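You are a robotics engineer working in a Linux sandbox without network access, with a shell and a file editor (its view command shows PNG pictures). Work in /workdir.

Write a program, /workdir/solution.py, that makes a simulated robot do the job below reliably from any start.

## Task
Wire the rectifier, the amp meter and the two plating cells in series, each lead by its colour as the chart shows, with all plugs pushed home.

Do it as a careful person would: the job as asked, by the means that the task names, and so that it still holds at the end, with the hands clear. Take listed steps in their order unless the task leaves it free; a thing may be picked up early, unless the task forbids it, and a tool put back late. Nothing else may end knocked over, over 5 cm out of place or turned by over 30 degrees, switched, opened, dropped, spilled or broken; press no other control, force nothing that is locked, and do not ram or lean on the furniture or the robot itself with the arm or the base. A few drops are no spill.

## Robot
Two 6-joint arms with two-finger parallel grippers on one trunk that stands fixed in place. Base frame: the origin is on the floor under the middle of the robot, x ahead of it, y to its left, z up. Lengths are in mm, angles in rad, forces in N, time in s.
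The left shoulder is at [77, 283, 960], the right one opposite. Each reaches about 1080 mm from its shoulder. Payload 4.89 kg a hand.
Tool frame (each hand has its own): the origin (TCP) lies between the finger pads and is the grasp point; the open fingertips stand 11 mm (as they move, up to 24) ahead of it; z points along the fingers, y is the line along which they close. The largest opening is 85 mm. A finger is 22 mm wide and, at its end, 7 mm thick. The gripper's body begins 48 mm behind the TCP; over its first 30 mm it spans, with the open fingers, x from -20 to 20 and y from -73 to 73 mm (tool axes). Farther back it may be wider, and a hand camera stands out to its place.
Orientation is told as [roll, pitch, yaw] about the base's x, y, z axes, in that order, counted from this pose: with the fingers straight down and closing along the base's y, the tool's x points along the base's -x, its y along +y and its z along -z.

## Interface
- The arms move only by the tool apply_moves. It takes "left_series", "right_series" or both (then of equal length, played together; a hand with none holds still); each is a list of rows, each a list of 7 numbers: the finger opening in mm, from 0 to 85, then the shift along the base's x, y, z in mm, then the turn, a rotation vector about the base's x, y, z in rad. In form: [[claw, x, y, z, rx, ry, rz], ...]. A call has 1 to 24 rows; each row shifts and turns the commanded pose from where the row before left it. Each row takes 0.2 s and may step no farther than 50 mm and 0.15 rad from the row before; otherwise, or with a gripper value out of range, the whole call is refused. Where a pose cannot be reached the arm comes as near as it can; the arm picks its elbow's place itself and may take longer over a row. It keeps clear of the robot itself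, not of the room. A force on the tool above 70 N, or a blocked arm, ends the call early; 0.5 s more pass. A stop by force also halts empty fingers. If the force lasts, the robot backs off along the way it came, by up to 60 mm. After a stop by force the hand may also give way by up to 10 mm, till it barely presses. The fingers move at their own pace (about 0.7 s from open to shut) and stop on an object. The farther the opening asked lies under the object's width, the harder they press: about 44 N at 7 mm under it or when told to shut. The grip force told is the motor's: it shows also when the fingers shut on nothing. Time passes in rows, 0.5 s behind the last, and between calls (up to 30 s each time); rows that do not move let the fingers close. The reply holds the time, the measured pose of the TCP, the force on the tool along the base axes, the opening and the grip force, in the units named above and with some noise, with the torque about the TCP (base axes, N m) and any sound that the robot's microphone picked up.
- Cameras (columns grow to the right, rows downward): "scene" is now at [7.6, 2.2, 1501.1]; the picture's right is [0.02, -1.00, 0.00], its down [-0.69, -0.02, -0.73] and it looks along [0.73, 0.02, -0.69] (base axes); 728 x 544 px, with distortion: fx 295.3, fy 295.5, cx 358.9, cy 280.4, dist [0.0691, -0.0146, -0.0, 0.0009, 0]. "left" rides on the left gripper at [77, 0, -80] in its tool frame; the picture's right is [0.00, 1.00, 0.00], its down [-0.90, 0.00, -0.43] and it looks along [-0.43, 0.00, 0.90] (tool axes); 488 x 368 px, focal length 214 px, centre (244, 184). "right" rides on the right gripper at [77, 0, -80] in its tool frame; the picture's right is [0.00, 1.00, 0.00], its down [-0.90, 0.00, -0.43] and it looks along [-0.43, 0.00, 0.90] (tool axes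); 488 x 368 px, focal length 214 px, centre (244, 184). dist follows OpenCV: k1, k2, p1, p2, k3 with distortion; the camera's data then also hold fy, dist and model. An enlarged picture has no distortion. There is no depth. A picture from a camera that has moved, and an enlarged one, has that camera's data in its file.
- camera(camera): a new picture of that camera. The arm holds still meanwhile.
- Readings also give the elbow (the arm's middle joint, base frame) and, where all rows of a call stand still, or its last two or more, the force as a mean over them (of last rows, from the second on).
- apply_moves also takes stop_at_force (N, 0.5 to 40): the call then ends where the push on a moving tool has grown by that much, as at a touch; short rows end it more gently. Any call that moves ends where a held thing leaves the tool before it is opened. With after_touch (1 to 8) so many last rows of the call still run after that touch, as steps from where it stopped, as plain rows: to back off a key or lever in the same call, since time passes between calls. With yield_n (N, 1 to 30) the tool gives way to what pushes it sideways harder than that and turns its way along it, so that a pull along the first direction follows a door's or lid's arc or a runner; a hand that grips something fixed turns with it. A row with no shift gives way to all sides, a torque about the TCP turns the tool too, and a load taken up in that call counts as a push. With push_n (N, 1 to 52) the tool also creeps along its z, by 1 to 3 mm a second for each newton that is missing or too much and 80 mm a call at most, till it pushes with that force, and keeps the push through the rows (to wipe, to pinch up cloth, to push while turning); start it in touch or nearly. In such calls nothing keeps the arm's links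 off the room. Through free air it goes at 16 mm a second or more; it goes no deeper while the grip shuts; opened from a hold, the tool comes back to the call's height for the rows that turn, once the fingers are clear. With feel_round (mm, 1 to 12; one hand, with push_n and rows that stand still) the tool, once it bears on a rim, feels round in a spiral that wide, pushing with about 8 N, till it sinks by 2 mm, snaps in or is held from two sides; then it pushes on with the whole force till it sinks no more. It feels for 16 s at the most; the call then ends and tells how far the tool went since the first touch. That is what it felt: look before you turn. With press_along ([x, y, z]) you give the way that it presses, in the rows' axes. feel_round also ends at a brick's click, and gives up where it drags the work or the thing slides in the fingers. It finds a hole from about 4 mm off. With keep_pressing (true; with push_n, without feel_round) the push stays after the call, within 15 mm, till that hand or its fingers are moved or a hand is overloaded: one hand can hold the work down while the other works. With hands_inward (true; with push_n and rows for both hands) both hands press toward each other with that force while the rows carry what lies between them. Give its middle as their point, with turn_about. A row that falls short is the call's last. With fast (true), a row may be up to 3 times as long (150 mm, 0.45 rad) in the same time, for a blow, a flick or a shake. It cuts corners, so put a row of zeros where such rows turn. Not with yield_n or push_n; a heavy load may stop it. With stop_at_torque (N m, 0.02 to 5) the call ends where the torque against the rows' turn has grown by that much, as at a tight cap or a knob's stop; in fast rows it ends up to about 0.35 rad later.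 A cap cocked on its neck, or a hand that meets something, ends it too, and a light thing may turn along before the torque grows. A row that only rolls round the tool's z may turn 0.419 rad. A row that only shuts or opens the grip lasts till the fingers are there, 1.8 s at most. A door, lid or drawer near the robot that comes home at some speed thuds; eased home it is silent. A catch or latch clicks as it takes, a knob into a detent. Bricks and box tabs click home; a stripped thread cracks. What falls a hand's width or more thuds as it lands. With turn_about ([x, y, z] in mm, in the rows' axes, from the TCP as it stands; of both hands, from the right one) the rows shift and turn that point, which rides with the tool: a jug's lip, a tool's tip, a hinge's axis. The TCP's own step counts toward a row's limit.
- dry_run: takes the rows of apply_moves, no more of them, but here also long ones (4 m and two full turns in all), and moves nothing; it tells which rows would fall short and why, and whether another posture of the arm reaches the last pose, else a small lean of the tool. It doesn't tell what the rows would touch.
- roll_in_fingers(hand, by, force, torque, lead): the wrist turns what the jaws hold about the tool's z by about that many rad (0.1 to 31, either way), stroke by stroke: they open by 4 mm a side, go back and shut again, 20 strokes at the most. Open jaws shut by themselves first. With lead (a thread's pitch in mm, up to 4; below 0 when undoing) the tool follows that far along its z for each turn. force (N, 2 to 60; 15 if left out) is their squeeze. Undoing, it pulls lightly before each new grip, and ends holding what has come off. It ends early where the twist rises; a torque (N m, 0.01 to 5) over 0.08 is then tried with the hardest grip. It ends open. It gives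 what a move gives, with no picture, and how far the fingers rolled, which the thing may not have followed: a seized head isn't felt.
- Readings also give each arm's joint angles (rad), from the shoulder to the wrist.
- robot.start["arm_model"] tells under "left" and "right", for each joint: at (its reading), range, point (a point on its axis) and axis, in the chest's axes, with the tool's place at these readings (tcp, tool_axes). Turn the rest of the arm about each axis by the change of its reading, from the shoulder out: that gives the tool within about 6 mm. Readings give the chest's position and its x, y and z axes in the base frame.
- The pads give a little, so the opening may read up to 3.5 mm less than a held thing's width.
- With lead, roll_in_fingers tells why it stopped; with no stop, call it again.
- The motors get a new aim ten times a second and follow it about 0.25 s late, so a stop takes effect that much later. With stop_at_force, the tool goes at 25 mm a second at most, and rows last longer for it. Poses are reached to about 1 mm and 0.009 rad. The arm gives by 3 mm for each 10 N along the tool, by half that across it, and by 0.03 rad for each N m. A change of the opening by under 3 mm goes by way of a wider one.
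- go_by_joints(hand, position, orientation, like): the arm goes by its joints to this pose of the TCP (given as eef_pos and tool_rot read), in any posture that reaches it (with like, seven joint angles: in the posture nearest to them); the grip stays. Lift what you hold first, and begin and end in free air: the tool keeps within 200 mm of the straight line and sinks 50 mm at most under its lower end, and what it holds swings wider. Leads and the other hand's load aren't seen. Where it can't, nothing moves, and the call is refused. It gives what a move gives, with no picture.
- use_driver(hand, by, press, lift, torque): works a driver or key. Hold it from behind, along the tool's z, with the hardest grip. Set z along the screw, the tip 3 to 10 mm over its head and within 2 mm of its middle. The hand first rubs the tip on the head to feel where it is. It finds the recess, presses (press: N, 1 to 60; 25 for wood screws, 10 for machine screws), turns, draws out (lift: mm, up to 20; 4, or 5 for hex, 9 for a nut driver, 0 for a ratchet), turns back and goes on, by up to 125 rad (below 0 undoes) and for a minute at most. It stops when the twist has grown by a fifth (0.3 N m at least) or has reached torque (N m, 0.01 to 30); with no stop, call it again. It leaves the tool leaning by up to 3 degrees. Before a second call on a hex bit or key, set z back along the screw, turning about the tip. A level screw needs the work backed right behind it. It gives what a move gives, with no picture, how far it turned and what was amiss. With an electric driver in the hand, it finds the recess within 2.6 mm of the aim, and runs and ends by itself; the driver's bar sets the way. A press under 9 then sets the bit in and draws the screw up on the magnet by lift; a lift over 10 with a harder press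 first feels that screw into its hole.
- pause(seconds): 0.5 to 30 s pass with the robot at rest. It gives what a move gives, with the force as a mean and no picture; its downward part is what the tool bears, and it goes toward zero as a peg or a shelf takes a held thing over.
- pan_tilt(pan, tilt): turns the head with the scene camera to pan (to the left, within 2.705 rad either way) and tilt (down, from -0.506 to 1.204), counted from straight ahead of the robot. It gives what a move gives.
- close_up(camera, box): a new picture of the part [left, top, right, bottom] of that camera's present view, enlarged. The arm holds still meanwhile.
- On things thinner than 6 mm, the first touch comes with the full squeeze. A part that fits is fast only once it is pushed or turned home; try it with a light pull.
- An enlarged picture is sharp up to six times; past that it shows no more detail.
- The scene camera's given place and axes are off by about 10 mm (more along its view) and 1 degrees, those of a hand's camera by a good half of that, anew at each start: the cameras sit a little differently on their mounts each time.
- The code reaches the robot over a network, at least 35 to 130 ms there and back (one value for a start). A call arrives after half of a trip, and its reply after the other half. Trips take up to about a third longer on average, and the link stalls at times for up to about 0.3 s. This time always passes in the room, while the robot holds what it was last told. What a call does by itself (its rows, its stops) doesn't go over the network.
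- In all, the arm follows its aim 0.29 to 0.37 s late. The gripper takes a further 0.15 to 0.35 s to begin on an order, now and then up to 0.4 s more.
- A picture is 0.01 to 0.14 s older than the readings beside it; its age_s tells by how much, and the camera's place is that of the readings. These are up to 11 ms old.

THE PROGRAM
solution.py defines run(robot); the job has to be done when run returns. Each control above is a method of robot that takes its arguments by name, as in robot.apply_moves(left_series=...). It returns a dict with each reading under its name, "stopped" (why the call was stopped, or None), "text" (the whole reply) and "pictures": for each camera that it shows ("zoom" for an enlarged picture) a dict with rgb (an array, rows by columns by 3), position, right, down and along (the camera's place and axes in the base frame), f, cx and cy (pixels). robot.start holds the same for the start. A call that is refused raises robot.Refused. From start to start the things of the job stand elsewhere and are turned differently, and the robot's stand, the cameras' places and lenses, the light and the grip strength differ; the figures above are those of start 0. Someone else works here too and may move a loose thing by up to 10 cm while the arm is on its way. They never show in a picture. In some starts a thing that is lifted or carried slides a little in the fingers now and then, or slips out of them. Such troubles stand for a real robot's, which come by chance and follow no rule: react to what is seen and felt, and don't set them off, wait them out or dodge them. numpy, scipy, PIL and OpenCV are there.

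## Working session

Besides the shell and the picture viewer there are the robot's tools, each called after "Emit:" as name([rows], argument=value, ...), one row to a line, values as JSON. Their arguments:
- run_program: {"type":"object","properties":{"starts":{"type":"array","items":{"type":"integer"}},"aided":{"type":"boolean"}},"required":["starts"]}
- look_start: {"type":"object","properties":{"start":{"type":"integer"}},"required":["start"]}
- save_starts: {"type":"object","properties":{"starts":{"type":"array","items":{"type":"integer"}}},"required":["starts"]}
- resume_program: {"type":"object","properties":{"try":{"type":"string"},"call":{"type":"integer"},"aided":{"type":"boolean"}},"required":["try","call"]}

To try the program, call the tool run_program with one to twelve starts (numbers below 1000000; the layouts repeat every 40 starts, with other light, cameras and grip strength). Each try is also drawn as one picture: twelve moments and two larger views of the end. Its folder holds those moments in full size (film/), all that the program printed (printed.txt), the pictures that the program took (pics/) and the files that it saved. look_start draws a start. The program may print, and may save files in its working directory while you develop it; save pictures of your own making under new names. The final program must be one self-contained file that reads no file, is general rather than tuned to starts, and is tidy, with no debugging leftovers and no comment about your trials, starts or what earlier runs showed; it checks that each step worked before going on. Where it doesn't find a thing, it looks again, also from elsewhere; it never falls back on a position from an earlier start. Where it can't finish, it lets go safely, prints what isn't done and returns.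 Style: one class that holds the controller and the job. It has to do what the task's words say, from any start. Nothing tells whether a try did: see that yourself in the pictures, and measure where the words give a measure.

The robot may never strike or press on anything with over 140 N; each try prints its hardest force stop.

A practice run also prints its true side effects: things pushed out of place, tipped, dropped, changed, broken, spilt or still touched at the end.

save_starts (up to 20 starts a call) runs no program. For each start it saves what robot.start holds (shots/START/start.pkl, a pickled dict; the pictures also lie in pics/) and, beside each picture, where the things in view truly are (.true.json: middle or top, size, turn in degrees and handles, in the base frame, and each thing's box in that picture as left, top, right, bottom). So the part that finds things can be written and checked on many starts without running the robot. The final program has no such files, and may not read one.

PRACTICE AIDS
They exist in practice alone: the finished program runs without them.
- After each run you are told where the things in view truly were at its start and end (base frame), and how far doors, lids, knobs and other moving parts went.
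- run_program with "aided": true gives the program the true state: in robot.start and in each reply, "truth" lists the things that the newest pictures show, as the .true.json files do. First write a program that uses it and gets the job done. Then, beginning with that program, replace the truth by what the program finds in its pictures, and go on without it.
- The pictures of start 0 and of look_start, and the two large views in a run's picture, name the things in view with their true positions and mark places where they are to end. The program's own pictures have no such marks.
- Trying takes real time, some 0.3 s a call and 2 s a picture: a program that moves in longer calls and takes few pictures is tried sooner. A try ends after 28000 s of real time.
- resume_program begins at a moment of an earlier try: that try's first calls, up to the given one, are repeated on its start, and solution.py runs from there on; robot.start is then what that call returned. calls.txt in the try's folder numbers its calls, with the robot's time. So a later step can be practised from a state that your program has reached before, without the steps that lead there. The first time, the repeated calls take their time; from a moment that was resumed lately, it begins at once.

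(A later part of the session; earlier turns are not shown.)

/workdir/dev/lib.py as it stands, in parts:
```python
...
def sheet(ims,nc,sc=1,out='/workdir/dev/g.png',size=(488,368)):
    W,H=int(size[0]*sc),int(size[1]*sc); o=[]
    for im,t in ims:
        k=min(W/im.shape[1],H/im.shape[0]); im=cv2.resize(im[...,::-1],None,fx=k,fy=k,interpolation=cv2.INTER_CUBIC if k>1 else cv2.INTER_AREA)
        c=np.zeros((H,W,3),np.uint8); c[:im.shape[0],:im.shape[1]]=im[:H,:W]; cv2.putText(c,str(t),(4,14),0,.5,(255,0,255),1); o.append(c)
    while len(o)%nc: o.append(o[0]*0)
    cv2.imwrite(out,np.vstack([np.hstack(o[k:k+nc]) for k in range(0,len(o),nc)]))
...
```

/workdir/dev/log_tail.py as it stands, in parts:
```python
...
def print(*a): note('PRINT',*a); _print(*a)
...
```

View /workdir/runs/030_start1033/film.png

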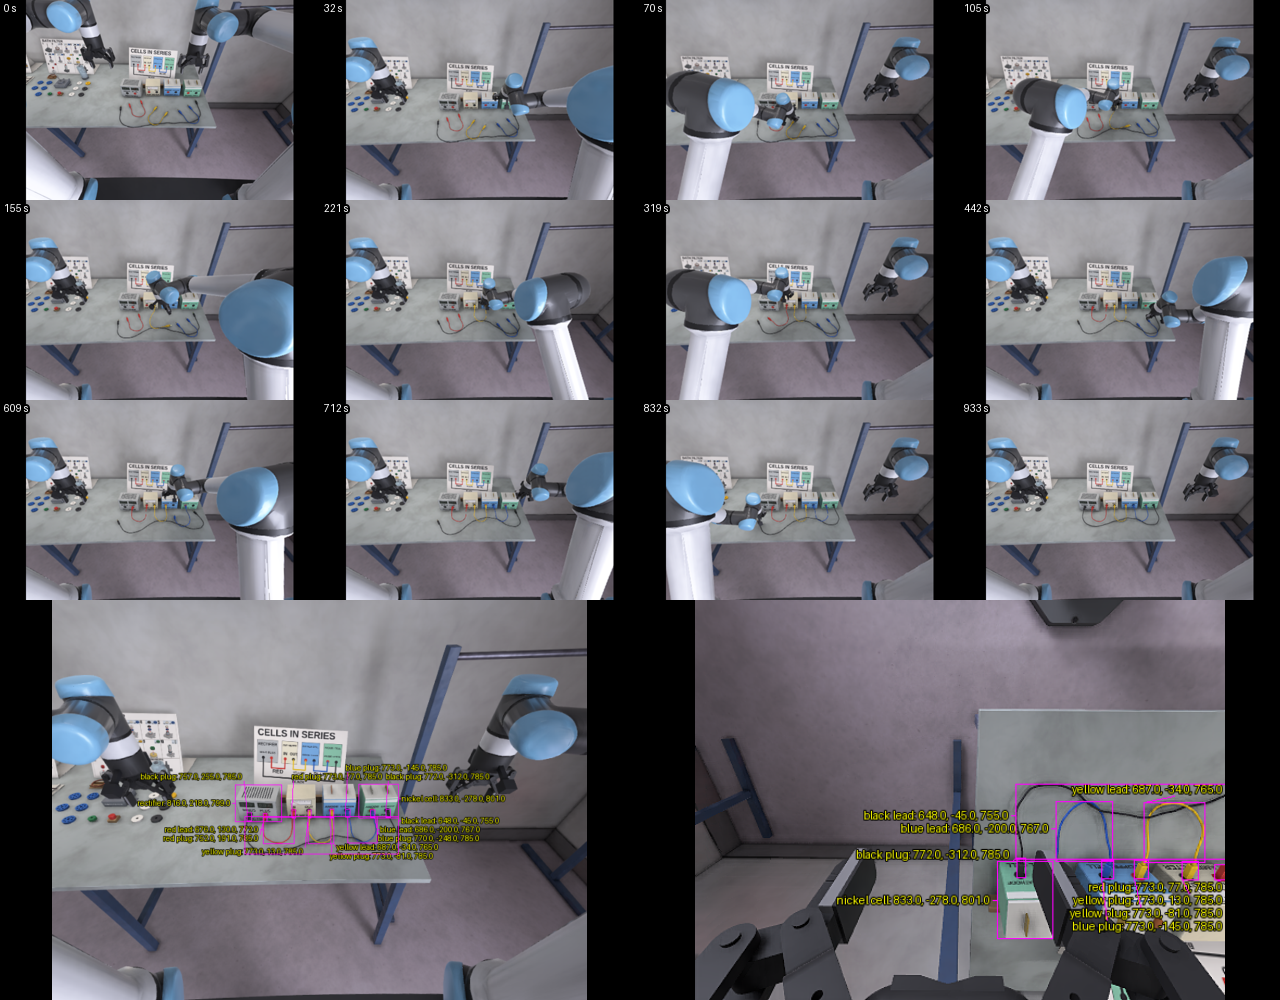

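```bash
cd /workdir/dev && ls ../runs/030_start1029/pics | grep png | tr '\n' ' '; awk '{printf "%s:%s:%s ", $1,$2,substr($4,1,5)} NR%14==0{print ""}' ../runs/030_start1029/calls.txt | sed -n 22,40p; python3 - <<'EOF'
from lib import *
r='../runs/030_start1033/pics/'
sheet([(cv2.imread(r+n+'.png')[...,::-1],n) for n in ('336_zoom','340_right','342_right','357_zoom','362_right','364_right')],3,1.2)
EOF
```

```text
000_left.png 000_right.png 000_scene.png 008_scene.png 009_zoom.png 012_left.png 016_left.png 018_left.png 022_left.png 026_left.png 032_right.png 034_right.png 037_right.png 039_right.png 043_right.png 045_zoom.png 046_zoom.png 054_right.png 056_right.png 066_right.png 068_zoom.png 102_right.png 104_zoom.png 108_zoom.png 113_right.png 116_right.png 125_right.png 129_zoom.png 156_right.png 160_zoom.png 163_zoom.png 168_right.png 170_right.png 179_right.png 182_zoom.png 214_right.png 216_zoom.png 218_zoom.png 223_left.png 225_left.png 233_left.png 236_zoom.png 275_left.png 277_zoom.png 279_zoom.png 284_right.png 287_right.png 295_right.png 297_zoom.png 331_right.png 334_zoom.png 337_zoom.png 342_left.png 344_left.png 354_left.png 356_zoom.png 390_left.png 392_zoom.png 395_zoom.png 398_left.png 400_left.png 408_left.png 410_zoom.png 442_left.png 444_zoom.png 446_zoom.png 447_zoom.png 451_left.png 453_zoom.png 455_left.png 459_left.png 465_left.png 476_left.png 478_zoom.png 481_zoom.png 486_left.png 492_left.png 502_left.png 505_zoom.png 534_left.png 536_zoom.png 539_left.png 541_zoom.png 543_left.png 546_zoom.png 551_right.png 553_zoom.png 556_right.png 558_zoom.png 295:513.5:apply 296:517.6:apply 297:518.7:apply 298:518.8:camer 299:521.9:apply 300:522.0:camer 301:523.7:apply 302:525.2:apply 303:526.5:apply 304:529.1:apply 305:532.6:apply 306:533.7:apply 307:542.5:apply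 308:543.6:apply 
309:543.7:camer 310:547.3:apply 311:547.4:close 312:550.8:apply 313:552.1:apply 314:553.2:pause 315:554.5:apply 316:555.9:apply 317:557.2:apply 318:558.5:apply 319:559.9:apply 320:561.2:apply 321:562.5:apply 322:563.9:apply 
323:565.2:apply 324:566.6:apply 325:567.9:apply 326:569.2:apply 327:570.6:apply 328:571.9:apply 329:573.2:apply 330:574.6:apply 331:575.9:apply 332:577.2:apply 333:578.6:apply 334:579.9:apply 335:581.3:apply 336:582.6:apply 
337:586.5:apply 338:587.6:apply 339:589.4:apply 340:596.6:apply 341:597.7:apply 342:599.5:apply 343:599.5:camer 344:601.2:apply 345:601.3:close 346:604.1:apply 347:605.3:apply 348:605.4:close 349:612.8:apply 350:616.9:apply 
351:617.0:camer 352:620.0:apply 353:620.1:camer 354:621.7:apply 355:623.2:apply 356:624.7:apply 357:627.3:apply 358:630.8:apply 359:634.0:apply 360:634.1:camer 361:637.6:apply 362:637.7:close 363:640.9:apply 364:642.0:apply 
365:643.2:apply 366:644.3:pause 367:645.7:apply 368:647.0:apply 369:648.3:apply 370:649.7:apply 371:651.0:apply 372:652.4:apply 373:653.7:apply 374:655.0:apply 375:656.4:apply 376:657.7:apply 377:659.0:apply 378:660.4:apply 
379:661.7:apply 380:663.1:apply 381:664.4:apply 382:665.7:apply 383:667.1:apply 384:668.4:apply 385:669.8:apply 386:671.1:apply 387:672.9:apply 388:676.7:apply 389:677.9:apply 390:679.4:apply 391:686.7:apply 392:688.2:apply 
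393:688.3:camer 394:690.2:apply 395:690.4:close 396:692.8:apply 397:692.9:close 398:695.1:close 399:699.8:apply 400:700.9:apply 401:701.0:camer 402:702.7:apply 403:702.8:close 404:704.4:apply 405:704.5:camer 406:707.6:apply 
407:711.7:apply 408:712.8:apply 409:712.9:camer 410:715.0:apply 411:717.5:apply 412:720.5:apply 413:723.0:apply 414:724.6:apply 415:724.7:camer 416:726.0:apply 417:727.5:apply 418:730.1:apply 419:731.4:apply 420:736.3:apply 
421:738.5:apply 422:745.7:apply 423:746.9:apply 424:749.4:apply 425:749.5:camer 426:751.3:apply 427:751.5:close 428:753.9:apply 429:755.0:apply 430:755.1:close 431:760.2:apply 432:761.3:apply 433:765.4:apply 434:766.6:apply 
435:766.7:camer 436:768.6:apply 437:769.9:apply 438:772.9:apply 439:774.2:apply 440:775.9:apply 441:776.0:camer 442:777.5:apply 443:779.0:apply 444:780.5:apply 445:781.9:apply 446:784.3:apply 447:785.5:apply 448:788.9:apply 
449:792.8:apply 450:792.9:camer 451:796.3:apply 452:797.5:apply 453:797.5:close 454:800.7:apply 455:802.1:apply 456:803.1:pause 457:804.5:apply 458:805.8:apply 459:807.2:apply 460:808.5:apply 461:809.8:apply 462:811.2:apply 
463:812.5:apply 464:813.9:apply 465:815.2:apply 466:816.5:apply 467:817.9:apply 468:819.2:apply 469:820.5:apply 470:822.0:apply 471:823.4:apply 472:824.7:apply 473:826.1:apply 474:827.4:apply 475:831.4:apply 476:832.5:apply 
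477:834.0:apply 478:841.2:apply 479:842.4:apply 480:844.1:apply 481:844.2:camer 482:846.0:apply 483:846.1:close 484:847.5:apply 485:848.7:apply 486:848.8:camer 487:850.5:apply 488:850.6:close 489:852.4:apply 490:852.5:camer 
491:854.1:apply 492:855.3:apply 493:855.4:close 494:858.2:apply 495:861.5:apply 496:862.7:apply 497:862.8:camer 498:864.6:apply 499:864.7:close 500:866.8:apply 501:868.0:apply 502:868.0:camer 503:869.8:apply 504:869.9:close 
505:872.7:apply 506:873.9:apply 
```

View /workdir/dev/g.png

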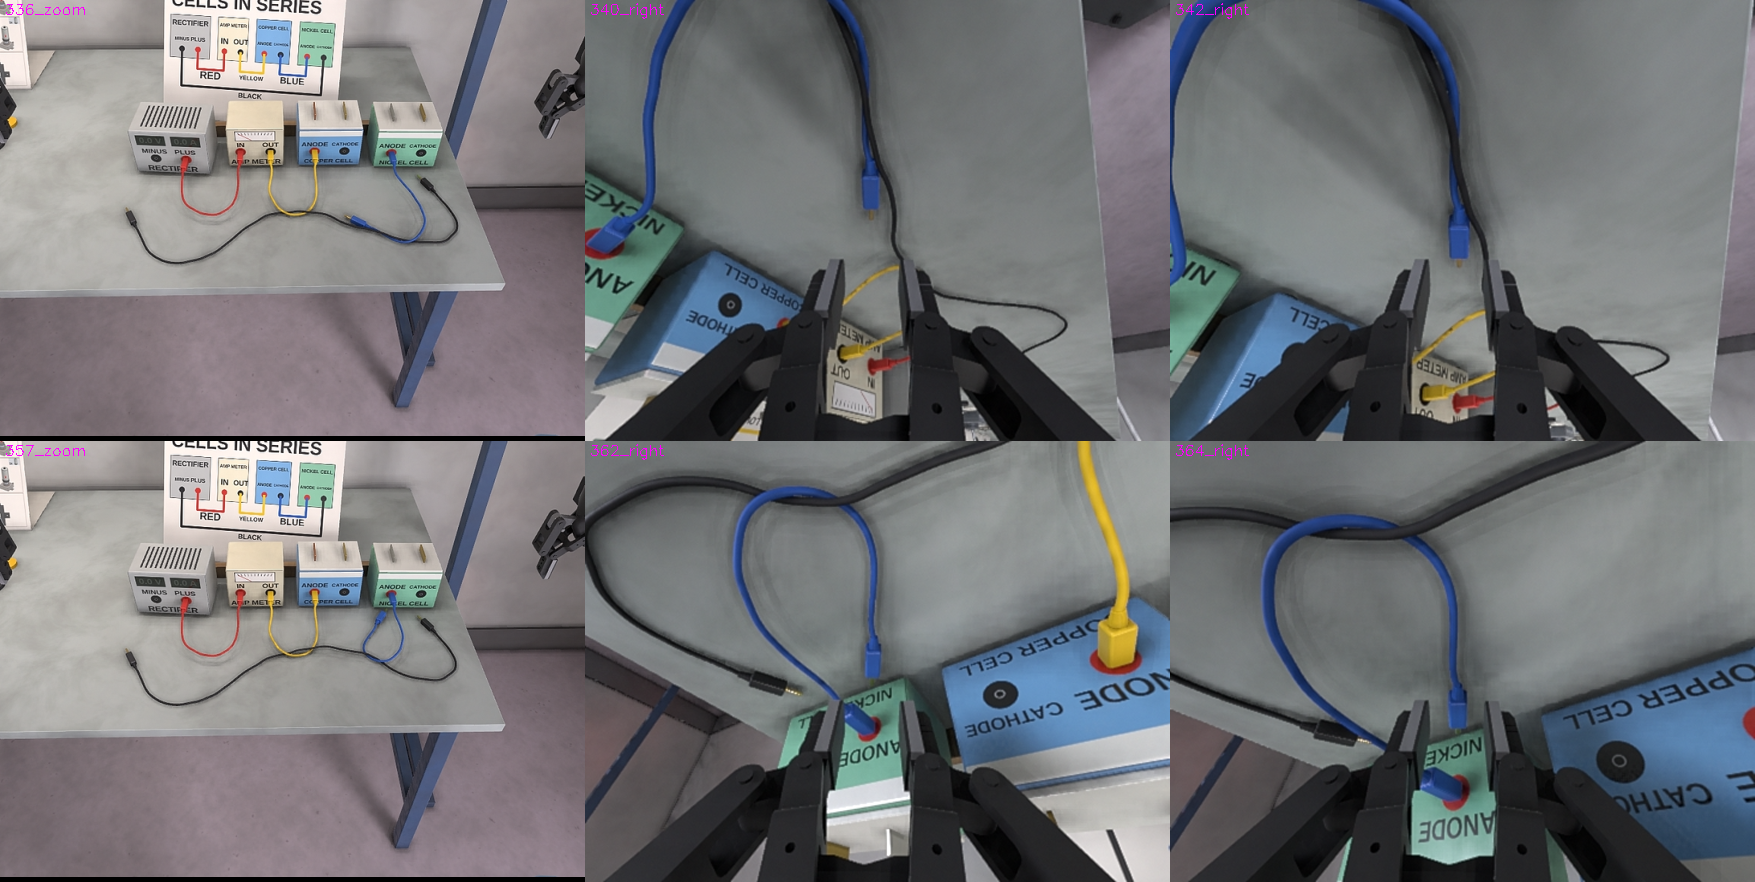

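```bash
cd /workdir && cat > solution.py <<'EOF'
def run(robot):
    print(robot.start["text"])
    print(robot.start["stopped"])
    r = robot.camera(camera="right")
    r = robot.close_up(camera="right", box=[160, 140, 330, 290])
EOF
```

```text
(no output)
```

Emit:
resume_program(try="030_start1033", call=301, aided=true)

```text
start 1033: the program ran to its end; ended at 531 s after 2 calls; force stops 1, the hardest at 148 N; side effects: none; picture: runs/031_start1033/film.png
truly, at the start (base frame, mm): red lead middle [608.0, 148.0, 743.0]; red plug middle [672.0, 226.0, 746.0], turned -68.0 degrees; red plug middle [708.0, 138.0, 746.0], turned -68.0 degrees; yellow lead middle [541.0, 27.0, 744.0]; yellow plug middle [644.0, 20.0, 746.0], turned -123.0 degrees; yellow plug middle [591.0, -60.0, 746.0], turned -123.0 degrees; blue lead middle [554.0, -247.0, 744.0]; blue plug middle [610.0, -163.0, 746.0], turned -60.0 degrees; blue plug middle [655.0, -246.0, 746.0], turned -61.0 degrees; black lead middle [529.0, -26.0, 743.0]; black plug middle [642.0, 289.0, 746.0], turned -83.0 degrees; black plug middle [711.0, -306.0, 746.0], turned -83.0 degrees; rectifier middle [816.0, 218.0, 799.0], turned -94.0 degrees; copper cell middle [835.0, -113.0, 801.0], turned -90.0 degrees; nickel cell middle [826.0, -278.0, 801.0], turned -90.0 degrees
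truly, at the end (base frame, mm): red lead middle [676.0, 130.0, 772.0]; red plug middle [752.0, 191.0, 785.0], turned -94.0 degrees; red plug middle [773.0, 77.0, 785.0], turned -90.0 degrees; yellow lead middle [688.0, -34.0, 765.0]; yellow plug middle [773.0, 13.0, 785.0], turned -90.0 degrees; yellow plug middle [773.0, -81.0, 785.0], turned -90.0 degrees; blue lead middle [673.0, -216.0, 758.0]; blue plug middle [749.0, -224.0, 746.0], turned -124.0 degrees; blue plug middle [766.0, -244.0, 785.0], turned -90.0 degrees; black lead middle [611.0, -60.0, 744.0]; black plug middle [643.0, 288.0, 746.0], turned -60.0 degrees; copper cell middle [835.0, -113.0, 801.0], turned -90.0 degrees; nickel cell middle [827.0, -277.0, 801.0], turned -91.0 degrees; amp meter middle [835.0, 45.0, 794.0], turned -90.0 degrees; rectifier middle [816.0, 218.0, 799.0], turned -94.0 degrees; carbon pad middle [790.0, 645.0, 744.0], turned -90.0 degrees
t: 530.5
left_eef_pos: [541.0, 430.1, 1049.9]
left_tool_rot: [0.002, 0.001, 0.003]
left_contact_force: [1.1, -0.1, -0.2]
left_mean force: [0.25, -0.17, -0.01]
left_moment: [0.01, 0.02, -0.04]
left_finger_gap: 85.1
left_gripper_force: 0.0
left_joint angles: [-0.302, -0.045, 0.0, 1.854, 1.806, 1.573, -0.298]
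left_elbow: [41.7, 409.3, 1382.6]
right_eef_pos: [630.8, -170.8, 782.0]
right_tool_rot: [-0.037, -0.378, 0.986]
right_contact_force: [0.6, 0.0, -0.4]
right_mean force: [1.34, -1.45, 1.9]
right_moment: [-0.02, 0.05, 0.0]
right_finger_gap: 0.0
right_gripper_force: 23.9
right_joint angles: [0.087, 0.574, 0.0, 2.032, 2.878, 1.302, -0.853]
right_elbow: [289.3, -392.2, 1316.7]
right joints allow a turn about the tool's z of: [3.84, -2.094]
chest position: [0.7, 0.1, 960.0]
chest axes: [[1.0, 0.0, -0.0007], [0.0, 1.0, 0.0], [0.0007, 0.0, 1.0]]
head pan, tilt: [0.0, 0.721]
stops so far: 1, the hardest at 148 N
stopped in row 1 (right hand): the force on the tool passed its limit at 148 N (the readings are from after the stop); the commanded pose is now the measured one
stopped in row 1 (right hand): the force on the tool passed its limit at 148 N (the readings are from after the stop); the commanded pose is now the measured one
```

```bash
cd /workdir && cat > solution.py <<'EOF'
def show(r, tag):
    t = [(x["name"][:6], [round(v, 1) for v in x["centre"]], x.get("yaw"), x.get("tilt")) for x in r.get("truth", []) if x["name"] == "blue plug"]
    print(tag, r["right_eef_pos"], r["right_tool_rot"], "F", r["right_contact_force"], r.get("right_mean force"), "M", r["right_moment"], "gap", r["right_finger_gap"], r["right_gripper_force"], r["stopped"], t)
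def run(robot):
    show(robot.start, "start")
    r = robot.close_up(camera="right", box=[160, 140, 330, 290]); show(r, "pic")
    for g in (24, 20, 17, 14, 11, 8, 5, 0):
        r = robot.apply_moves(right_series=[[g, 0, 0, 0, 0, 0, 0]]); show(r, g)
        r = robot.close_up(camera="right", box=[160, 140, 330, 290]); show(r, "   pic")
EOF
```

```text
(no output)
```

Emit:
resume_program(try="030_start1033", call=300, aided=true)

```text
start 1033: the program crashed; ended at 529 s after 1 calls; force stops 0; side effects: cells black lead is still touched; picture: runs/032_start1033/film.png
truly, at the start (base frame, mm): red lead middle [608.0, 148.0, 743.0]; red plug middle [672.0, 226.0, 746.0], turned -68.0 degrees; red plug middle [708.0, 138.0, 746.0], turned -68.0 degrees; yellow lead middle [541.0, 27.0, 744.0]; yellow plug middle [644.0, 20.0, 746.0], turned -123.0 degrees; yellow plug middle [591.0, -60.0, 746.0], turned -123.0 degrees; blue lead middle [554.0, -247.0, 744.0]; blue plug middle [610.0, -163.0, 746.0], turned -60.0 degrees; blue plug middle [655.0, -246.0, 746.0], turned -61.0 degrees; black lead middle [529.0, -26.0, 743.0]; black plug middle [642.0, 289.0, 746.0], turned -83.0 degrees; black plug middle [711.0, -306.0, 746.0], turned -83.0 degrees; rectifier middle [816.0, 218.0, 799.0], turned -94.0 degrees; copper cell middle [835.0, -113.0, 801.0], turned -90.0 degrees; nickel cell middle [826.0, -278.0, 801.0], turned -90.0 degrees
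truly, at the end (base frame, mm): red lead middle [676.0, 130.0, 772.0]; red plug middle [752.0, 191.0, 785.0], turned -94.0 degrees; red plug middle [773.0, 77.0, 785.0], turned -90.0 degrees; yellow lead middle [687.0, -33.0, 765.0]; yellow plug middle [773.0, 13.0, 785.0], turned -90.0 degrees; yellow plug middle [773.0, -81.0, 785.0], turned -90.0 degrees; blue lead middle [635.0, -249.0, 761.0]; blue plug middle [625.0, -155.0, 746.0], turned -34.0 degrees; black lead middle [603.0, -60.0, 744.0]; black plug middle [643.0, 288.0, 746.0], turned -60.0 degrees; copper cell middle [835.0, -113.0, 801.0], turned -90.0 degrees; nickel cell middle [827.0, -277.0, 801.0], turned -91.0 degrees; amp meter middle [835.0, 45.0, 794.0], turned -90.0 degrees; rectifier middle [816.0, 218.0, 799.0], turned -94.0 degrees; carbon pad middle [790.0, 645.0, 744.0], turned -90.0 degrees
start [617.8, -166.0, 767.6] [-0.003, -0.361, 0.985] F [-0.1, 1.0, -0.1] None M [0.01, 0.0, -0.01] gap 28.3 0.1 None [('blue p', [625.0, -155.0, 746.0], -34.0, 90), ('blue p', [766.0, -244.0, 785.0], -90.0, 90)]
Traceback (most recent call last):
  File "solution.py", line 6, in run
    r = robot.close_up(camera="right", box=[160, 140, 330, 290]); show(r, "pic")
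                                                                  ~~~~^^^^^^^^^^
  File "solution.py", line 3, in show
    print(tag, r["right_eef_pos"], r["right_tool_rot"], "F", r["right_contact_force"], r.get("right_mean force"), "M", r["right_moment"], "gap", r["right_finger_gap"], r["right_gripper_force"], r["stopped"], t)
               ~^^^^^^^^^^^^^^^^^
KeyError: 'right_eef_pos'
```

```bash
cd /workdir && cat > solution.py <<'EOF'
def show(r, tag):
    print(tag, r["right_eef_pos"], r["right_tool_rot"], "F", r["right_contact_force"], r.get("right_mean force"), "M", r["right_moment"], "gap", r["right_finger_gap"], r["right_gripper_force"], r["stopped"])
def pic(robot):
    r = robot.close_up(camera="right", box=[160, 140, 330, 290])
    print("    ", [(x["centre"], x.get("yaw"), x.get("tilt")) for x in r.get("truth", []) if x["name"] == "blue plug"])
def run(robot):
    show(robot.start, "start"); pic(robot)
    for g in (24, 20, 16, 12, 8, 4, 0):
        r = robot.apply_moves(right_series=[[g, 0, 0, 0, 0, 0, 0]]); show(r, g); pic(robot)
EOF
```

```text
(no output)
```

Emit:
resume_program(try="030_start1033", call=300, aided=true)

```text
start 1033: the program ran to its end; ended at 543 s after 15 calls; force stops 0; side effects: cells blue lead a is still touched; cells black lead is still touched; picture: runs/033_start1033/film.png
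truly, at the start (base frame, mm): red lead middle [608.0, 148.0, 743.0]; red plug middle [672.0, 226.0, 746.0], turned -68.0 degrees; red plug middle [708.0, 138.0, 746.0], turned -68.0 degrees; yellow lead middle [541.0, 27.0, 744.0]; yellow plug middle [644.0, 20.0, 746.0], turned -123.0 degrees; yellow plug middle [591.0, -60.0, 746.0], turned -123.0 degrees; blue lead middle [554.0, -247.0, 744.0]; blue plug middle [610.0, -163.0, 746.0], turned -60.0 degrees; blue plug middle [655.0, -246.0, 746.0], turned -61.0 degrees; black lead middle [529.0, -26.0, 743.0]; black plug middle [642.0, 289.0, 746.0], turned -83.0 degrees; black plug middle [711.0, -306.0, 746.0], turned -83.0 degrees; rectifier middle [816.0, 218.0, 799.0], turned -94.0 degrees; copper cell middle [835.0, -113.0, 801.0], turned -90.0 degrees; nickel cell middle [826.0, -278.0, 801.0], turned -90.0 degrees
truly, at the end (base frame, mm): red lead middle [676.0, 130.0, 772.0]; red plug middle [752.0, 191.0, 785.0], turned -94.0 degrees; red plug middle [773.0, 77.0, 785.0], turned -90.0 degrees; yellow lead middle [688.0, -34.0, 764.0]; yellow plug middle [773.0, 13.0, 785.0], turned -90.0 degrees; yellow plug middle [773.0, -81.0, 785.0], turned -90.0 degrees; blue lead middle [635.0, -245.0, 762.0]; blue plug middle [630.0, -150.0, 748.0], turned -35.0 degrees; black lead middle [605.0, -61.0, 743.0]; black plug middle [643.0, 288.0, 746.0], turned -60.0 degrees; copper cell middle [835.0, -113.0, 801.0], turned -90.0 degrees; nickel cell middle [827.0, -277.0, 801.0], turned -91.0 degrees; amp meter middle [835.0, 45.0, 794.0], turned -90.0 degrees; rectifier middle [816.0, 218.0, 799.0], turned -94.0 degrees; carbon pad middle [790.0, 645.0, 744.0], turned -90.0 degrees
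start [617.8, -166.0, 767.6] [-0.003, -0.361, 0.985] F [-0.1, 1.0, -0.1] None M [0.01, 0.0, -0.01] gap 28.3 0.1 None
     [([625.0, -155.0, 746.0], -34.0, 90)]
24 [617.6, -166.0, 767.5] [0.004, -0.356, 0.981] F [-0.2, -0.8, -0.1] [0.0, 0.04, -0.01] M [-0.02, 0.0, 0.0] gap 24.4 0.0 None
     [([626.0, -156.0, 746.0], -34.0, 90)]
20 [618.4, -166.1, 767.5] [0.004, -0.356, 0.981] F [0.1, -0.9, 0.3] [-0.19, 0.01, 0.21] M [-0.03, 0.02, -0.03] gap 20.4 0.1 None
     [([629.0, -157.0, 746.0], -34.0, 90)]
16 [618.4, -166.1, 767.6] [0.004, -0.356, 0.983] F [0.8, -0.3, 0.1] [-0.09, -0.04, 0.08] M [-0.01, 0.0, 0.02] gap 16.3 0.1 None
     [([628.0, -156.0, 746.0], -34.0, 90)]
12 [618.4, -166.1, 767.6] [0.004, -0.356, 0.983] F [0.5, 0.5, 0.9] [0.18, -0.12, 0.02] M [-0.01, 0.01, -0.02] gap 13.0 5.8 None
     [([627.0, -155.0, 746.0], -33.0, 90)]
8 [618.4, -166.1, 767.6] [0.004, -0.356, 0.983] F [-0.7, -0.1, 0.4] [0.11, 0.03, 0.08] M [0.01, 0.0, 0.02] gap 12.1 12.0 None
     [([626.0, -155.0, 746.0], -33.0, 90)]
4 [619.4, -166.2, 769.4] [0.0, -0.357, 0.983] F [0.8, -0.2, 4.8] [0.97, -0.51, 2.08] M [-0.03, 0.01, -0.01] gap 12.4 33.1 None
     [([631.0, -150.0, 748.0], -35.0, 96)]
0 [619.1, -166.0, 769.4] [0.002, -0.357, 0.983] F [0.8, -1.1, 3.3] [1.37, -0.16, 3.98] M [-0.01, -0.01, 0.01] gap 12.4 32.9 None
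     [([630.0, -150.0, 748.0], -35.0, 96)]
```

```bash
cd /workdir && grep -l "passed its limit" runs/*/trace.txt 2>/dev/null | head -30; grep -h "passed its limit" runs/*/trace.txt | cut -c1-200 | head -30; ls runs/*/trace.txt | wc -l; cat > solution.py <<'EOF'
def run(robot):
    print("\n".join(l for l in robot.start["text"].split("\n") if not l.startswith(("right", "chest"))))
    r = robot.camera(camera="left")
EOF
cd dev; python3 - <<'EOF'
from lib import *
r='../runs/030_start1029/pics/'
sheet([(cv2.imread(r+n+'.png')[...,::-1],n) for n in ('447_zoom','459_left','465_left','481_zoom','486_left','492_left')],3,1.2)
EOF
```

```text
85
```

Emit:
resume_program(try="030_start1029", call=418, aided=true)

```text
start 1029: the program ran to its end; ended at 730 s after 1 calls; force stops 1, the hardest at 83 N; side effects: cells red lead is still touched; picture: runs/034_start1029/film.png
truly, at the start (base frame, mm): red lead middle [512.0, 379.0, 743.0]; red plug middle [609.0, 405.0, 746.0], turned -103.0 degrees; red plug middle [589.0, 312.0, 746.0], turned -105.0 degrees; yellow lead middle [520.0, 66.0, 743.0]; yellow plug middle [594.0, 136.0, 746.0], turned -75.0 degrees; yellow plug middle [619.0, 43.0, 746.0], turned -75.0 degrees; blue lead middle [571.0, -37.0, 743.0]; blue plug middle [665.0, 1.0, 746.0], turned -95.0 degrees; blue plug middle [656.0, -93.0, 746.0], turned -95.0 degrees; black lead middle [463.0, 53.0, 743.0]; black plug middle [606.0, 354.0, 746.0], turned -94.0 degrees; black plug middle [606.0, -251.0, 746.0], turned -91.0 degrees; rectifier middle [765.0, 312.0, 799.0], turned -83.0 degrees; nickel cell middle [759.0, -167.0, 801.0], turned -86.0 degrees; copper cell middle [785.0, -13.0, 801.0], turned -90.0 degrees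; amp meter middle [781.0, 151.0, 794.0], turned -90.0 degrees
truly, at the end (base frame, mm): red lead middle [635.0, 223.0, 769.0]; red plug middle [707.0, 273.0, 785.0], turned -83.0 degrees; red plug middle [723.0, 182.0, 785.0], turned -90.0 degrees; yellow lead middle [635.0, 69.0, 774.0]; yellow plug middle [723.0, 118.0, 785.0], turned -90.0 degrees; yellow plug middle [723.0, 19.0, 785.0], turned -90.0 degrees; blue lead middle [623.0, -87.0, 772.0]; blue plug middle [723.0, -45.0, 785.0], turned -90.0 degrees; blue plug middle [697.0, -140.0, 785.0], turned -86.0 degrees; black lead middle [501.0, 42.0, 747.0]; black plug middle [653.0, 232.0, 747.0], turned -108.0 degrees; black plug middle [701.0, -204.0, 785.0], turned -86.0 degrees; amp meter middle [785.0, 150.0, 794.0], turned -90.0 degrees; rectifier middle [765.0, 312.0, 799.0], turned -83.0 degrees; copper cell middle [785.0, -13.0, 801.0], turned -90.0 degrees; nickel cell middle [761.0, -167.0, 801.0], turned -86.0 degrees
t: 730.1
left_eef_pos: [612.2, 202.3, 781.1]
left_tool_rot: [0.028, -0.363, -0.904]
left_contact_force: [-0.8, -0.2, 0.2]
left_mean force: [-0.85, 0.12, 3.87]
left_moment: [0.03, 0.01, -0.03]
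left_finger_gap: 2.4
left_gripper_force: 40.0
left_joint angles: [0.04, 0.532, 0.0, 2.112, 2.909, 1.316, -0.826]
left_elbow: [276.4, 404.5, 1325.8]
left joints allow a turn about the tool's z of: [2.094, -3.84]
head pan, tilt: [0.002, 0.723]
stops so far: 1, the hardest at 83 N
stopped in row 1 (left hand): the force on the tool passed its limit at 83 N (the readings are from after the stop); the commanded pose is now the measured one
```

View /workdir/dev/g.png

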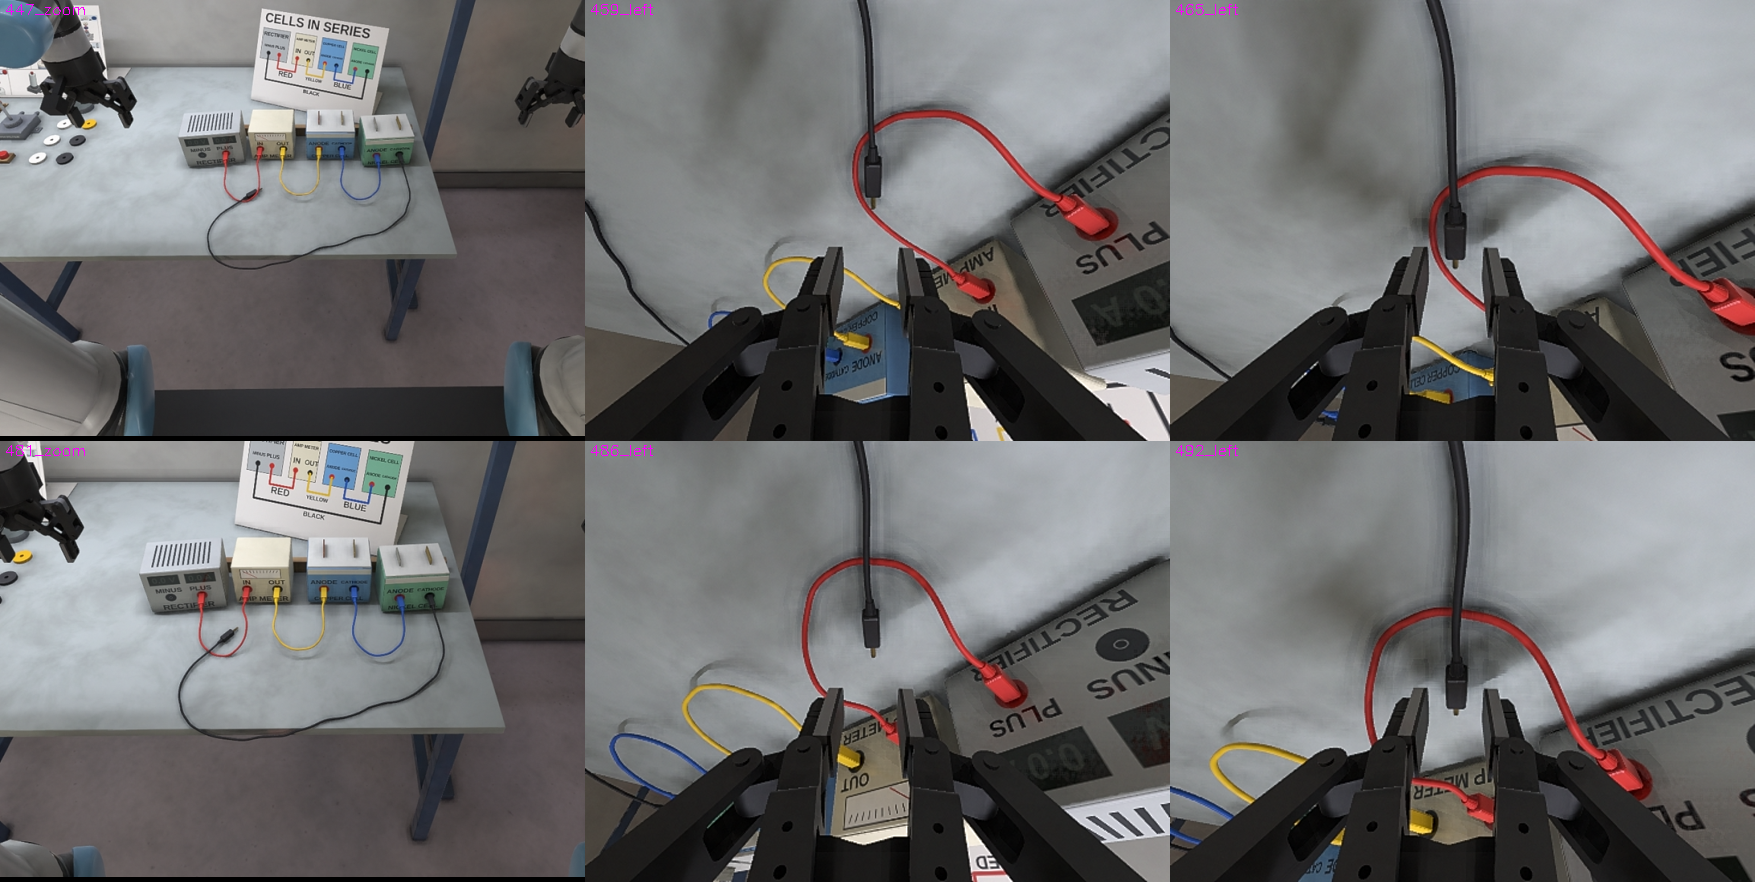

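```bash
cd /workdir && grep -h "held .* gap" runs/02[347]*/trace.txt | awk '{print $4}' | sort -n | uniq -c | awk '{printf "%s:%s ", $2,$1}'; cat > dev/probe.py <<'EOF'
def show(r, tag):
    print(tag, r[H+"_eef_pos"], r[H+"_tool_rot"], "F", r[H+"_contact_force"], r.get(H+"_mean force"), "gap", r[H+"_finger_gap"], r[H+"_gripper_force"], r["stopped"])
def pic(robot):
    r = robot.close_up(camera=H, box=[190, 170, 300, 280])
    print("    ", [(x["centre"], x.get("yaw"), x.get("tilt")) for x in r.get("truth", []) if x["name"] == C+" plug"])
def run(robot):
    global H, C
    H = "right" if robot.start["right_eef_pos"][2] < 900 else "left"; C = "blue" if H == "right" else "black"
    show(robot.start, "start"); pic(robot)
    for rows in ([[8,0,0,0,0,0,0]], [[8,0,0,10,0,0,0],[8,0,0,10,0,0,0],[8,0,0,0,0,0,0]], [[4,0,0,0,0,0,0]], [[0,0,0,0,0,0,0]]):
        r = robot.apply_moves(**{H+"_series": rows}); show(r, rows[0][:4]); pic(robot)
EOF
cp dev/probe.py solution.py
```

```text
11.6:2 11.7:8 11.8:27 11.9:58 12.0:85 12.1:53 12.2:31 12.3:14 12.4:4 12.9:1 15.5:1 16.6:2 16.7:4 16.8:1 16.9:1 17.0:1 
```

Emit:
resume_program(try="030_start1033", call=300, aided=true)

```text
start 1033: the program ran to its end; ended at 539 s after 9 calls; force stops 0; side effects: none; picture: runs/035_start1033/film.png
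truly, at the start (base frame, mm): red lead middle [608.0, 148.0, 743.0]; red plug middle [672.0, 226.0, 746.0], turned -68.0 degrees; red plug middle [708.0, 138.0, 746.0], turned -68.0 degrees; yellow lead middle [541.0, 27.0, 744.0]; yellow plug middle [644.0, 20.0, 746.0], turned -123.0 degrees; yellow plug middle [591.0, -60.0, 746.0], turned -123.0 degrees; blue lead middle [554.0, -247.0, 744.0]; blue plug middle [610.0, -163.0, 746.0], turned -60.0 degrees; blue plug middle [655.0, -246.0, 746.0], turned -61.0 degrees; black lead middle [529.0, -26.0, 743.0]; black plug middle [642.0, 289.0, 746.0], turned -83.0 degrees; black plug middle [711.0, -306.0, 746.0], turned -83.0 degrees; rectifier middle [816.0, 218.0, 799.0], turned -94.0 degrees; copper cell middle [835.0, -113.0, 801.0], turned -90.0 degrees; nickel cell middle [826.0, -278.0, 801.0], turned -90.0 degrees
truly, at the end (base frame, mm): red lead middle [676.0, 130.0, 772.0]; red plug middle [752.0, 191.0, 785.0], turned -94.0 degrees; red plug middle [773.0, 77.0, 785.0], turned -90.0 degrees; yellow lead middle [688.0, -32.0, 764.0]; yellow plug middle [773.0, 13.0, 785.0], turned -90.0 degrees; yellow plug middle [773.0, -81.0, 785.0], turned -90.0 degrees; blue lead middle [636.0, -246.0, 760.0]; blue plug middle [633.0, -152.0, 746.0], turned -38.0 degrees; black lead middle [605.0, -59.0, 744.0]; black plug middle [643.0, 288.0, 746.0], turned -60.0 degrees; copper cell middle [835.0, -113.0, 801.0], turned -90.0 degrees; nickel cell middle [827.0, -277.0, 801.0], turned -91.0 degrees; amp meter middle [835.0, 45.0, 794.0], turned -90.0 degrees; rectifier middle [816.0, 218.0, 799.0], turned -94.0 degrees; carbon pad middle [790.0, 645.0, 744.0], turned -90.0 degrees
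start [617.8, -166.0, 767.6] [-0.003, -0.361, 0.985] F [-0.1, 1.0, -0.1] None gap 28.3 0.1 None
     [([625.0, -155.0, 746.0], -34.0, 90)]
[8, 0, 0, 0] [617.8, -166.0, 767.6] [0.004, -0.356, 0.981] F [-0.1, -0.8, -0.2] [0.06, 0.06, -0.08] gap 12.4 11.0 None
     [([626.0, -155.0, 746.0], -33.0, 90)]
[8, 0, 0, 10] [618.9, -166.0, 786.0] [0.004, -0.356, 0.981] F [-0.8, -0.2, -0.5] None gap 12.4 10.7 None
     [([627.0, -155.0, 764.0], -33.0, 90)]
[4, 0, 0, 0] [618.9, -166.0, 785.9] [0.004, -0.356, 0.981] F [0.5, -0.3, -0.2] [0.09, 0.14, -0.08] gap 4.5 0.0 stopped in row 1 (right hand): the held thing left the tool; the commanded pose is now the measured one
     [([633.0, -152.0, 746.0], -38.0, 90)]
[0, 0, 0, 0] [618.9, -166.1, 785.9] [0.004, -0.356, 0.981] F [-0.1, 0.9, -0.4] [-0.14, 0.15, 0.16] gap 0.0 26.5 None
     [([633.0, -152.0, 746.0], -38.0, 90)]
```

Emit:
resume_program(try="030_start1029", call=417, aided=true)

```text
start 1029: the program ran to its end; ended at 743 s after 9 calls; force stops 0; side effects: cells red lead is still touched; picture: runs/036_start1029/film.png
truly, at the start (base frame, mm): red lead middle [512.0, 379.0, 743.0]; red plug middle [609.0, 405.0, 746.0], turned -103.0 degrees; red plug middle [589.0, 312.0, 746.0], turned -105.0 degrees; yellow lead middle [520.0, 66.0, 743.0]; yellow plug middle [594.0, 136.0, 746.0], turned -75.0 degrees; yellow plug middle [619.0, 43.0, 746.0], turned -75.0 degrees; blue lead middle [571.0, -37.0, 743.0]; blue plug middle [665.0, 1.0, 746.0], turned -95.0 degrees; blue plug middle [656.0, -93.0, 746.0], turned -95.0 degrees; black lead middle [463.0, 53.0, 743.0]; black plug middle [606.0, 354.0, 746.0], turned -94.0 degrees; black plug middle [606.0, -251.0, 746.0], turned -91.0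 degrees; rectifier middle [765.0, 312.0, 799.0], turned -83.0 degrees; nickel cell middle [759.0, -167.0, 801.0], turned -86.0 degrees; copper cell middle [785.0, -13.0, 801.0], turned -90.0 degrees; amp meter middle [781.0, 151.0, 794.0], turned -90.0 degrees
truly, at the end (base frame, mm): red lead middle [634.0, 219.0, 770.0]; red plug middle [707.0, 273.0, 785.0], turned -83.0 degrees; red plug middle [723.0, 182.0, 785.0], turned -90.0 degrees; yellow lead middle [635.0, 69.0, 774.0]; yellow plug middle [723.0, 118.0, 785.0], turned -90.0 degrees; yellow plug middle [723.0, 19.0, 785.0], turned -90.0 degrees; blue lead middle [623.0, -87.0, 772.0]; blue plug middle [723.0, -45.0, 785.0], turned -90.0 degrees; blue plug middle [697.0, -140.0, 785.0], turned -86.0 degrees; black lead middle [498.0, 41.0, 747.0]; black plug middle [630.0, 200.0, 747.0], turned -128.0 degrees; black plug middle [701.0, -204.0, 785.0], turned -86.0 degrees; amp meter middle [785.0, 150.0, 794.0], turned -90.0 degrees; rectifier middle [765.0, 312.0, 799.0], turned -83.0 degrees; copper cell middle [785.0, -13.0, 801.0], turned -90.0 degrees; nickel cell middle [761.0, -167.0, 801.0], turned -86.0 degrees
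start [602.9, 197.5, 769.8] [-0.003, -0.349, -0.9] F [-0.5, -0.3, 0.4] None gap 28.2 0.1 None
     [([609.0, 191.0, 746.0], -141.0, 88), ([701.0, -204.0, 785.0], -86.0, 90)]
[8, 0, 0, 0] [602.8, 197.6, 769.7] [-0.004, -0.349, -0.903] F [-0.1, 0.1, -1.0] [-0.34, 0.17, 0.05] gap 13.6 23.4 None
     [([609.0, 192.0, 746.0], -142.0, 89), ([701.0, -204.0, 785.0], -86.0, 90)]
[8, 0, 0, 10] [602.6, 197.6, 790.2] [-0.004, -0.349, -0.903] F [0.4, -0.5, -0.2] None gap 13.6 23.8 None
     [([609.0, 191.0, 767.0], -142.0, 89), ([701.0, -204.0, 785.0], -86.0, 90)]
[4, 0, 0, 0] [602.3, 197.6, 790.6] [-0.004, -0.349, -0.903] F [-0.3, 0.2, -0.5] [-0.87, -0.35, -0.08] gap 4.1 0.2 None
     [([630.0, 200.0, 747.0], -128.0, 86), ([701.0, -204.0, 785.0], -86.0, 90)]
[0, 0, 0, 0] [602.9, 197.6, 790.6] [-0.004, -0.349, -0.903] F [0.0, -0.9, 0.4] [-0.62, -0.1, 0.04] gap 2.3 40.1 None
     [([630.0, 200.0, 747.0], -128.0, 86), ([701.0, -204.0, 785.0], -86.0, 90)]
```

```bash
cd /workdir/dev && python3 - <<'EOF'
from lib import *
ims=[]
for r in ('035_start1033','036_start1029'):
    fs=sorted(glob.glob('../runs/'+r+'/pics/*zoom.png'))[-5:-1]
    ims+=[(cv2.imread(f)[...,::-1],f[-12:]) for f in fs]
print(ims[0][0].shape)
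sheet(ims,4,1,size=(440,440))
EOF
```

```text
(368, 488, 3)
```

View /workdir/dev/g.png

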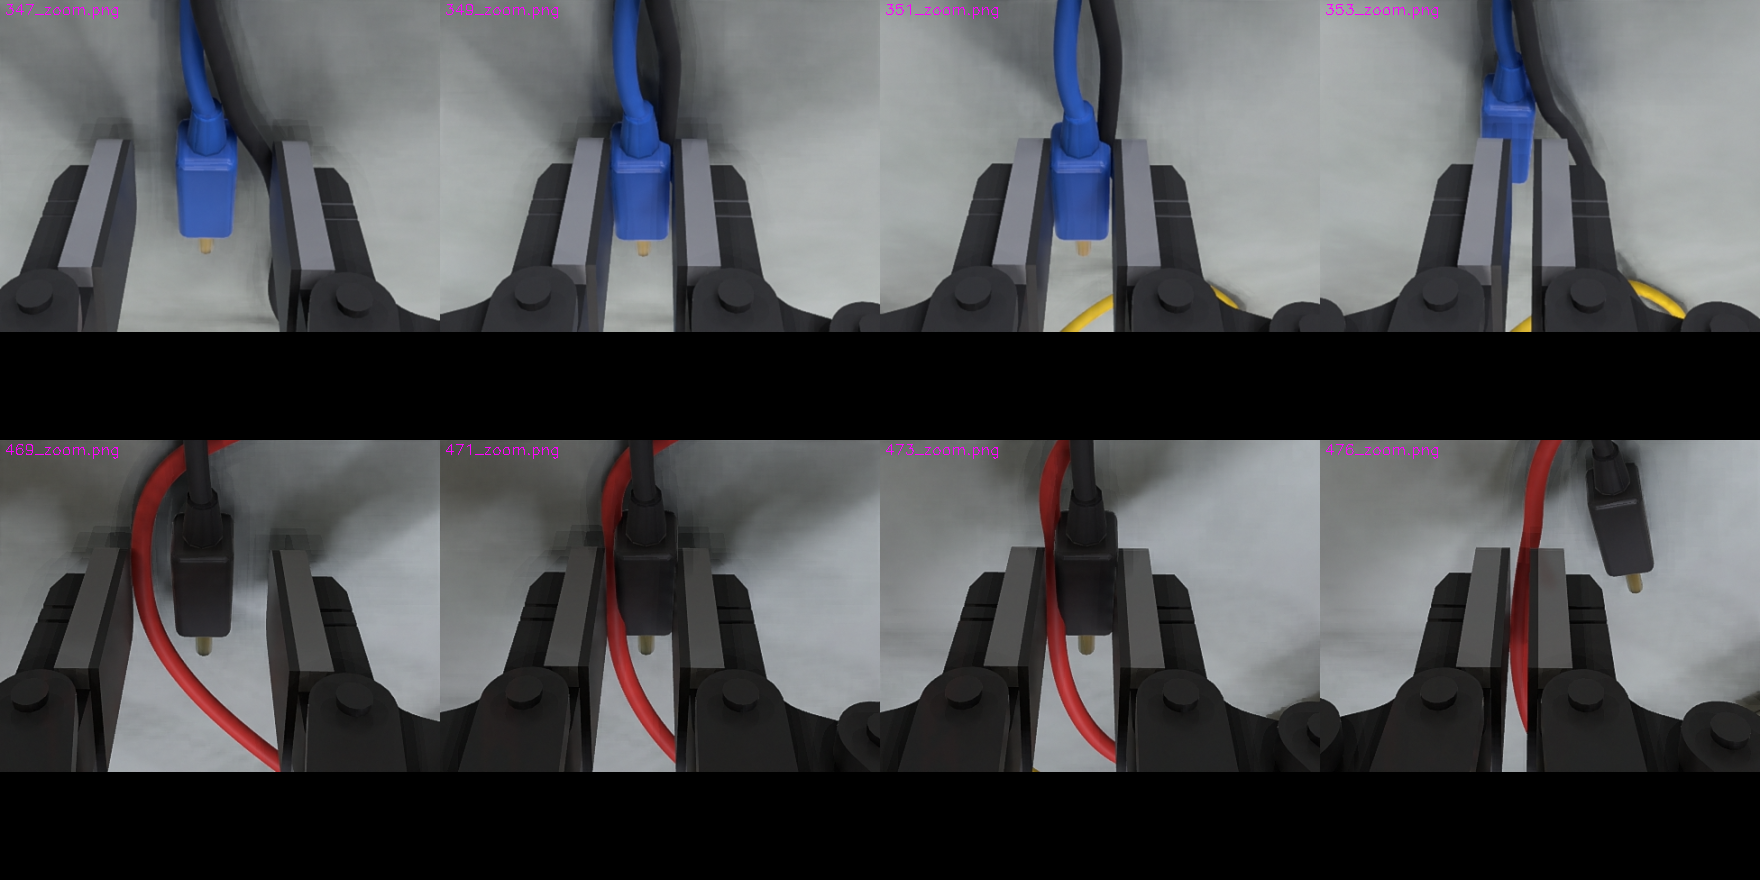

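```bash
cd /workdir; cat > solution.py <<'EOF'
def run(robot):
    H = "right" if robot.start["right_eef_pos"][2] < 900 else "left"
    def go(g, z=0):
        rows = [[g,0,0,z,0,0,0]] + ([[g,0,0,0,0,0,0]] if z else [])
        r = robot.apply_moves(**{H+"_series": rows})
        return "%s>%.1f/%.1fN%s" % (g, r[H+"_finger_gap"], r[H+"_gripper_force"], " STOP " + r["stopped"][:70] if r["stopped"] else "")
    for seq in ((14, 11), (14, 10.5), (14, 10), (14, 9), (13,), (12,), (11,), (10,)):
        print([go(g) for g in seq]); go(28)
    go(28, 4.5)
    for seq in ((14, 11), (14, 10), (14, 9)):
        print("high", [go(g) for g in seq]); robot.close_up(camera=H, box=[190, 170, 300, 280]); go(28)
EOF
```

```text
(no output)
```

Emit:
resume_program(try="030_start1033", call=300)

```text
start 1033: the program ran to its end; ended at 571 s after 33 calls; force stops 0; side effects: none; picture: runs/037_start1033/film.png
truly, at the start (base frame, mm): red lead middle [608.0, 148.0, 743.0]; red plug middle [672.0, 226.0, 746.0], turned -68.0 degrees; red plug middle [708.0, 138.0, 746.0], turned -68.0 degrees; yellow lead middle [541.0, 27.0, 744.0]; yellow plug middle [644.0, 20.0, 746.0], turned -123.0 degrees; yellow plug middle [591.0, -60.0, 746.0], turned -123.0 degrees; blue lead middle [554.0, -247.0, 744.0]; blue plug middle [610.0, -163.0, 746.0], turned -60.0 degrees; blue plug middle [655.0, -246.0, 746.0], turned -61.0 degrees; black lead middle [529.0, -26.0, 743.0]; black plug middle [642.0, 289.0, 746.0], turned -83.0 degrees; black plug middle [711.0, -306.0, 746.0], turned -83.0 degrees; rectifier middle [816.0, 218.0, 799.0], turned -94.0 degrees; copper cell middle [835.0, -113.0, 801.0], turned -90.0 degrees; nickel cell middle [826.0,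 -278.0, 801.0], turned -90.0 degrees
truly, at the end (base frame, mm): red lead middle [676.0, 130.0, 772.0]; red plug middle [752.0, 191.0, 785.0], turned -94.0 degrees; red plug middle [773.0, 77.0, 785.0], turned -90.0 degrees; yellow lead middle [687.0, -34.0, 766.0]; yellow plug middle [773.0, 13.0, 785.0], turned -90.0 degrees; yellow plug middle [773.0, -81.0, 785.0], turned -90.0 degrees; blue lead middle [638.0, -243.0, 760.0]; blue plug middle [635.0, -144.0, 746.0], turned -34.0 degrees; black lead middle [605.0, -61.0, 745.0]; black plug middle [643.0, 288.0, 746.0], turned -60.0 degrees; copper cell middle [835.0, -113.0, 801.0], turned -90.0 degrees; nickel cell middle [827.0, -277.0, 801.0], turned -91.0 degrees; amp meter middle [835.0, 45.0, 794.0], turned -90.0 degrees; rectifier middle [816.0, 218.0, 799.0], turned -94.0 degrees; carbon pad middle [790.0, 645.0, 744.0], turned -90.0 degrees
['14>15.2/2.0N', '11>13.3/6.9N']
['14>15.1/2.5N', '10.5>13.0/10.6N']
['14>15.2/2.6N', '10>13.3/10.1N']
['14>15.3/2.7N', '9>12.7/12.8N']
['13>13.6/0.2N']
['12>11.9/1.8N']
['11>12.0/2.5N']
['10>11.9/6.3N']
high ['14>14.2/0.1N', '11>12.0/2.1N']
high ['14>14.3/0.0N', '10>12.2/5.3N']
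high ['14>13.2/0.1N', '9>11.9/9.5N']
```

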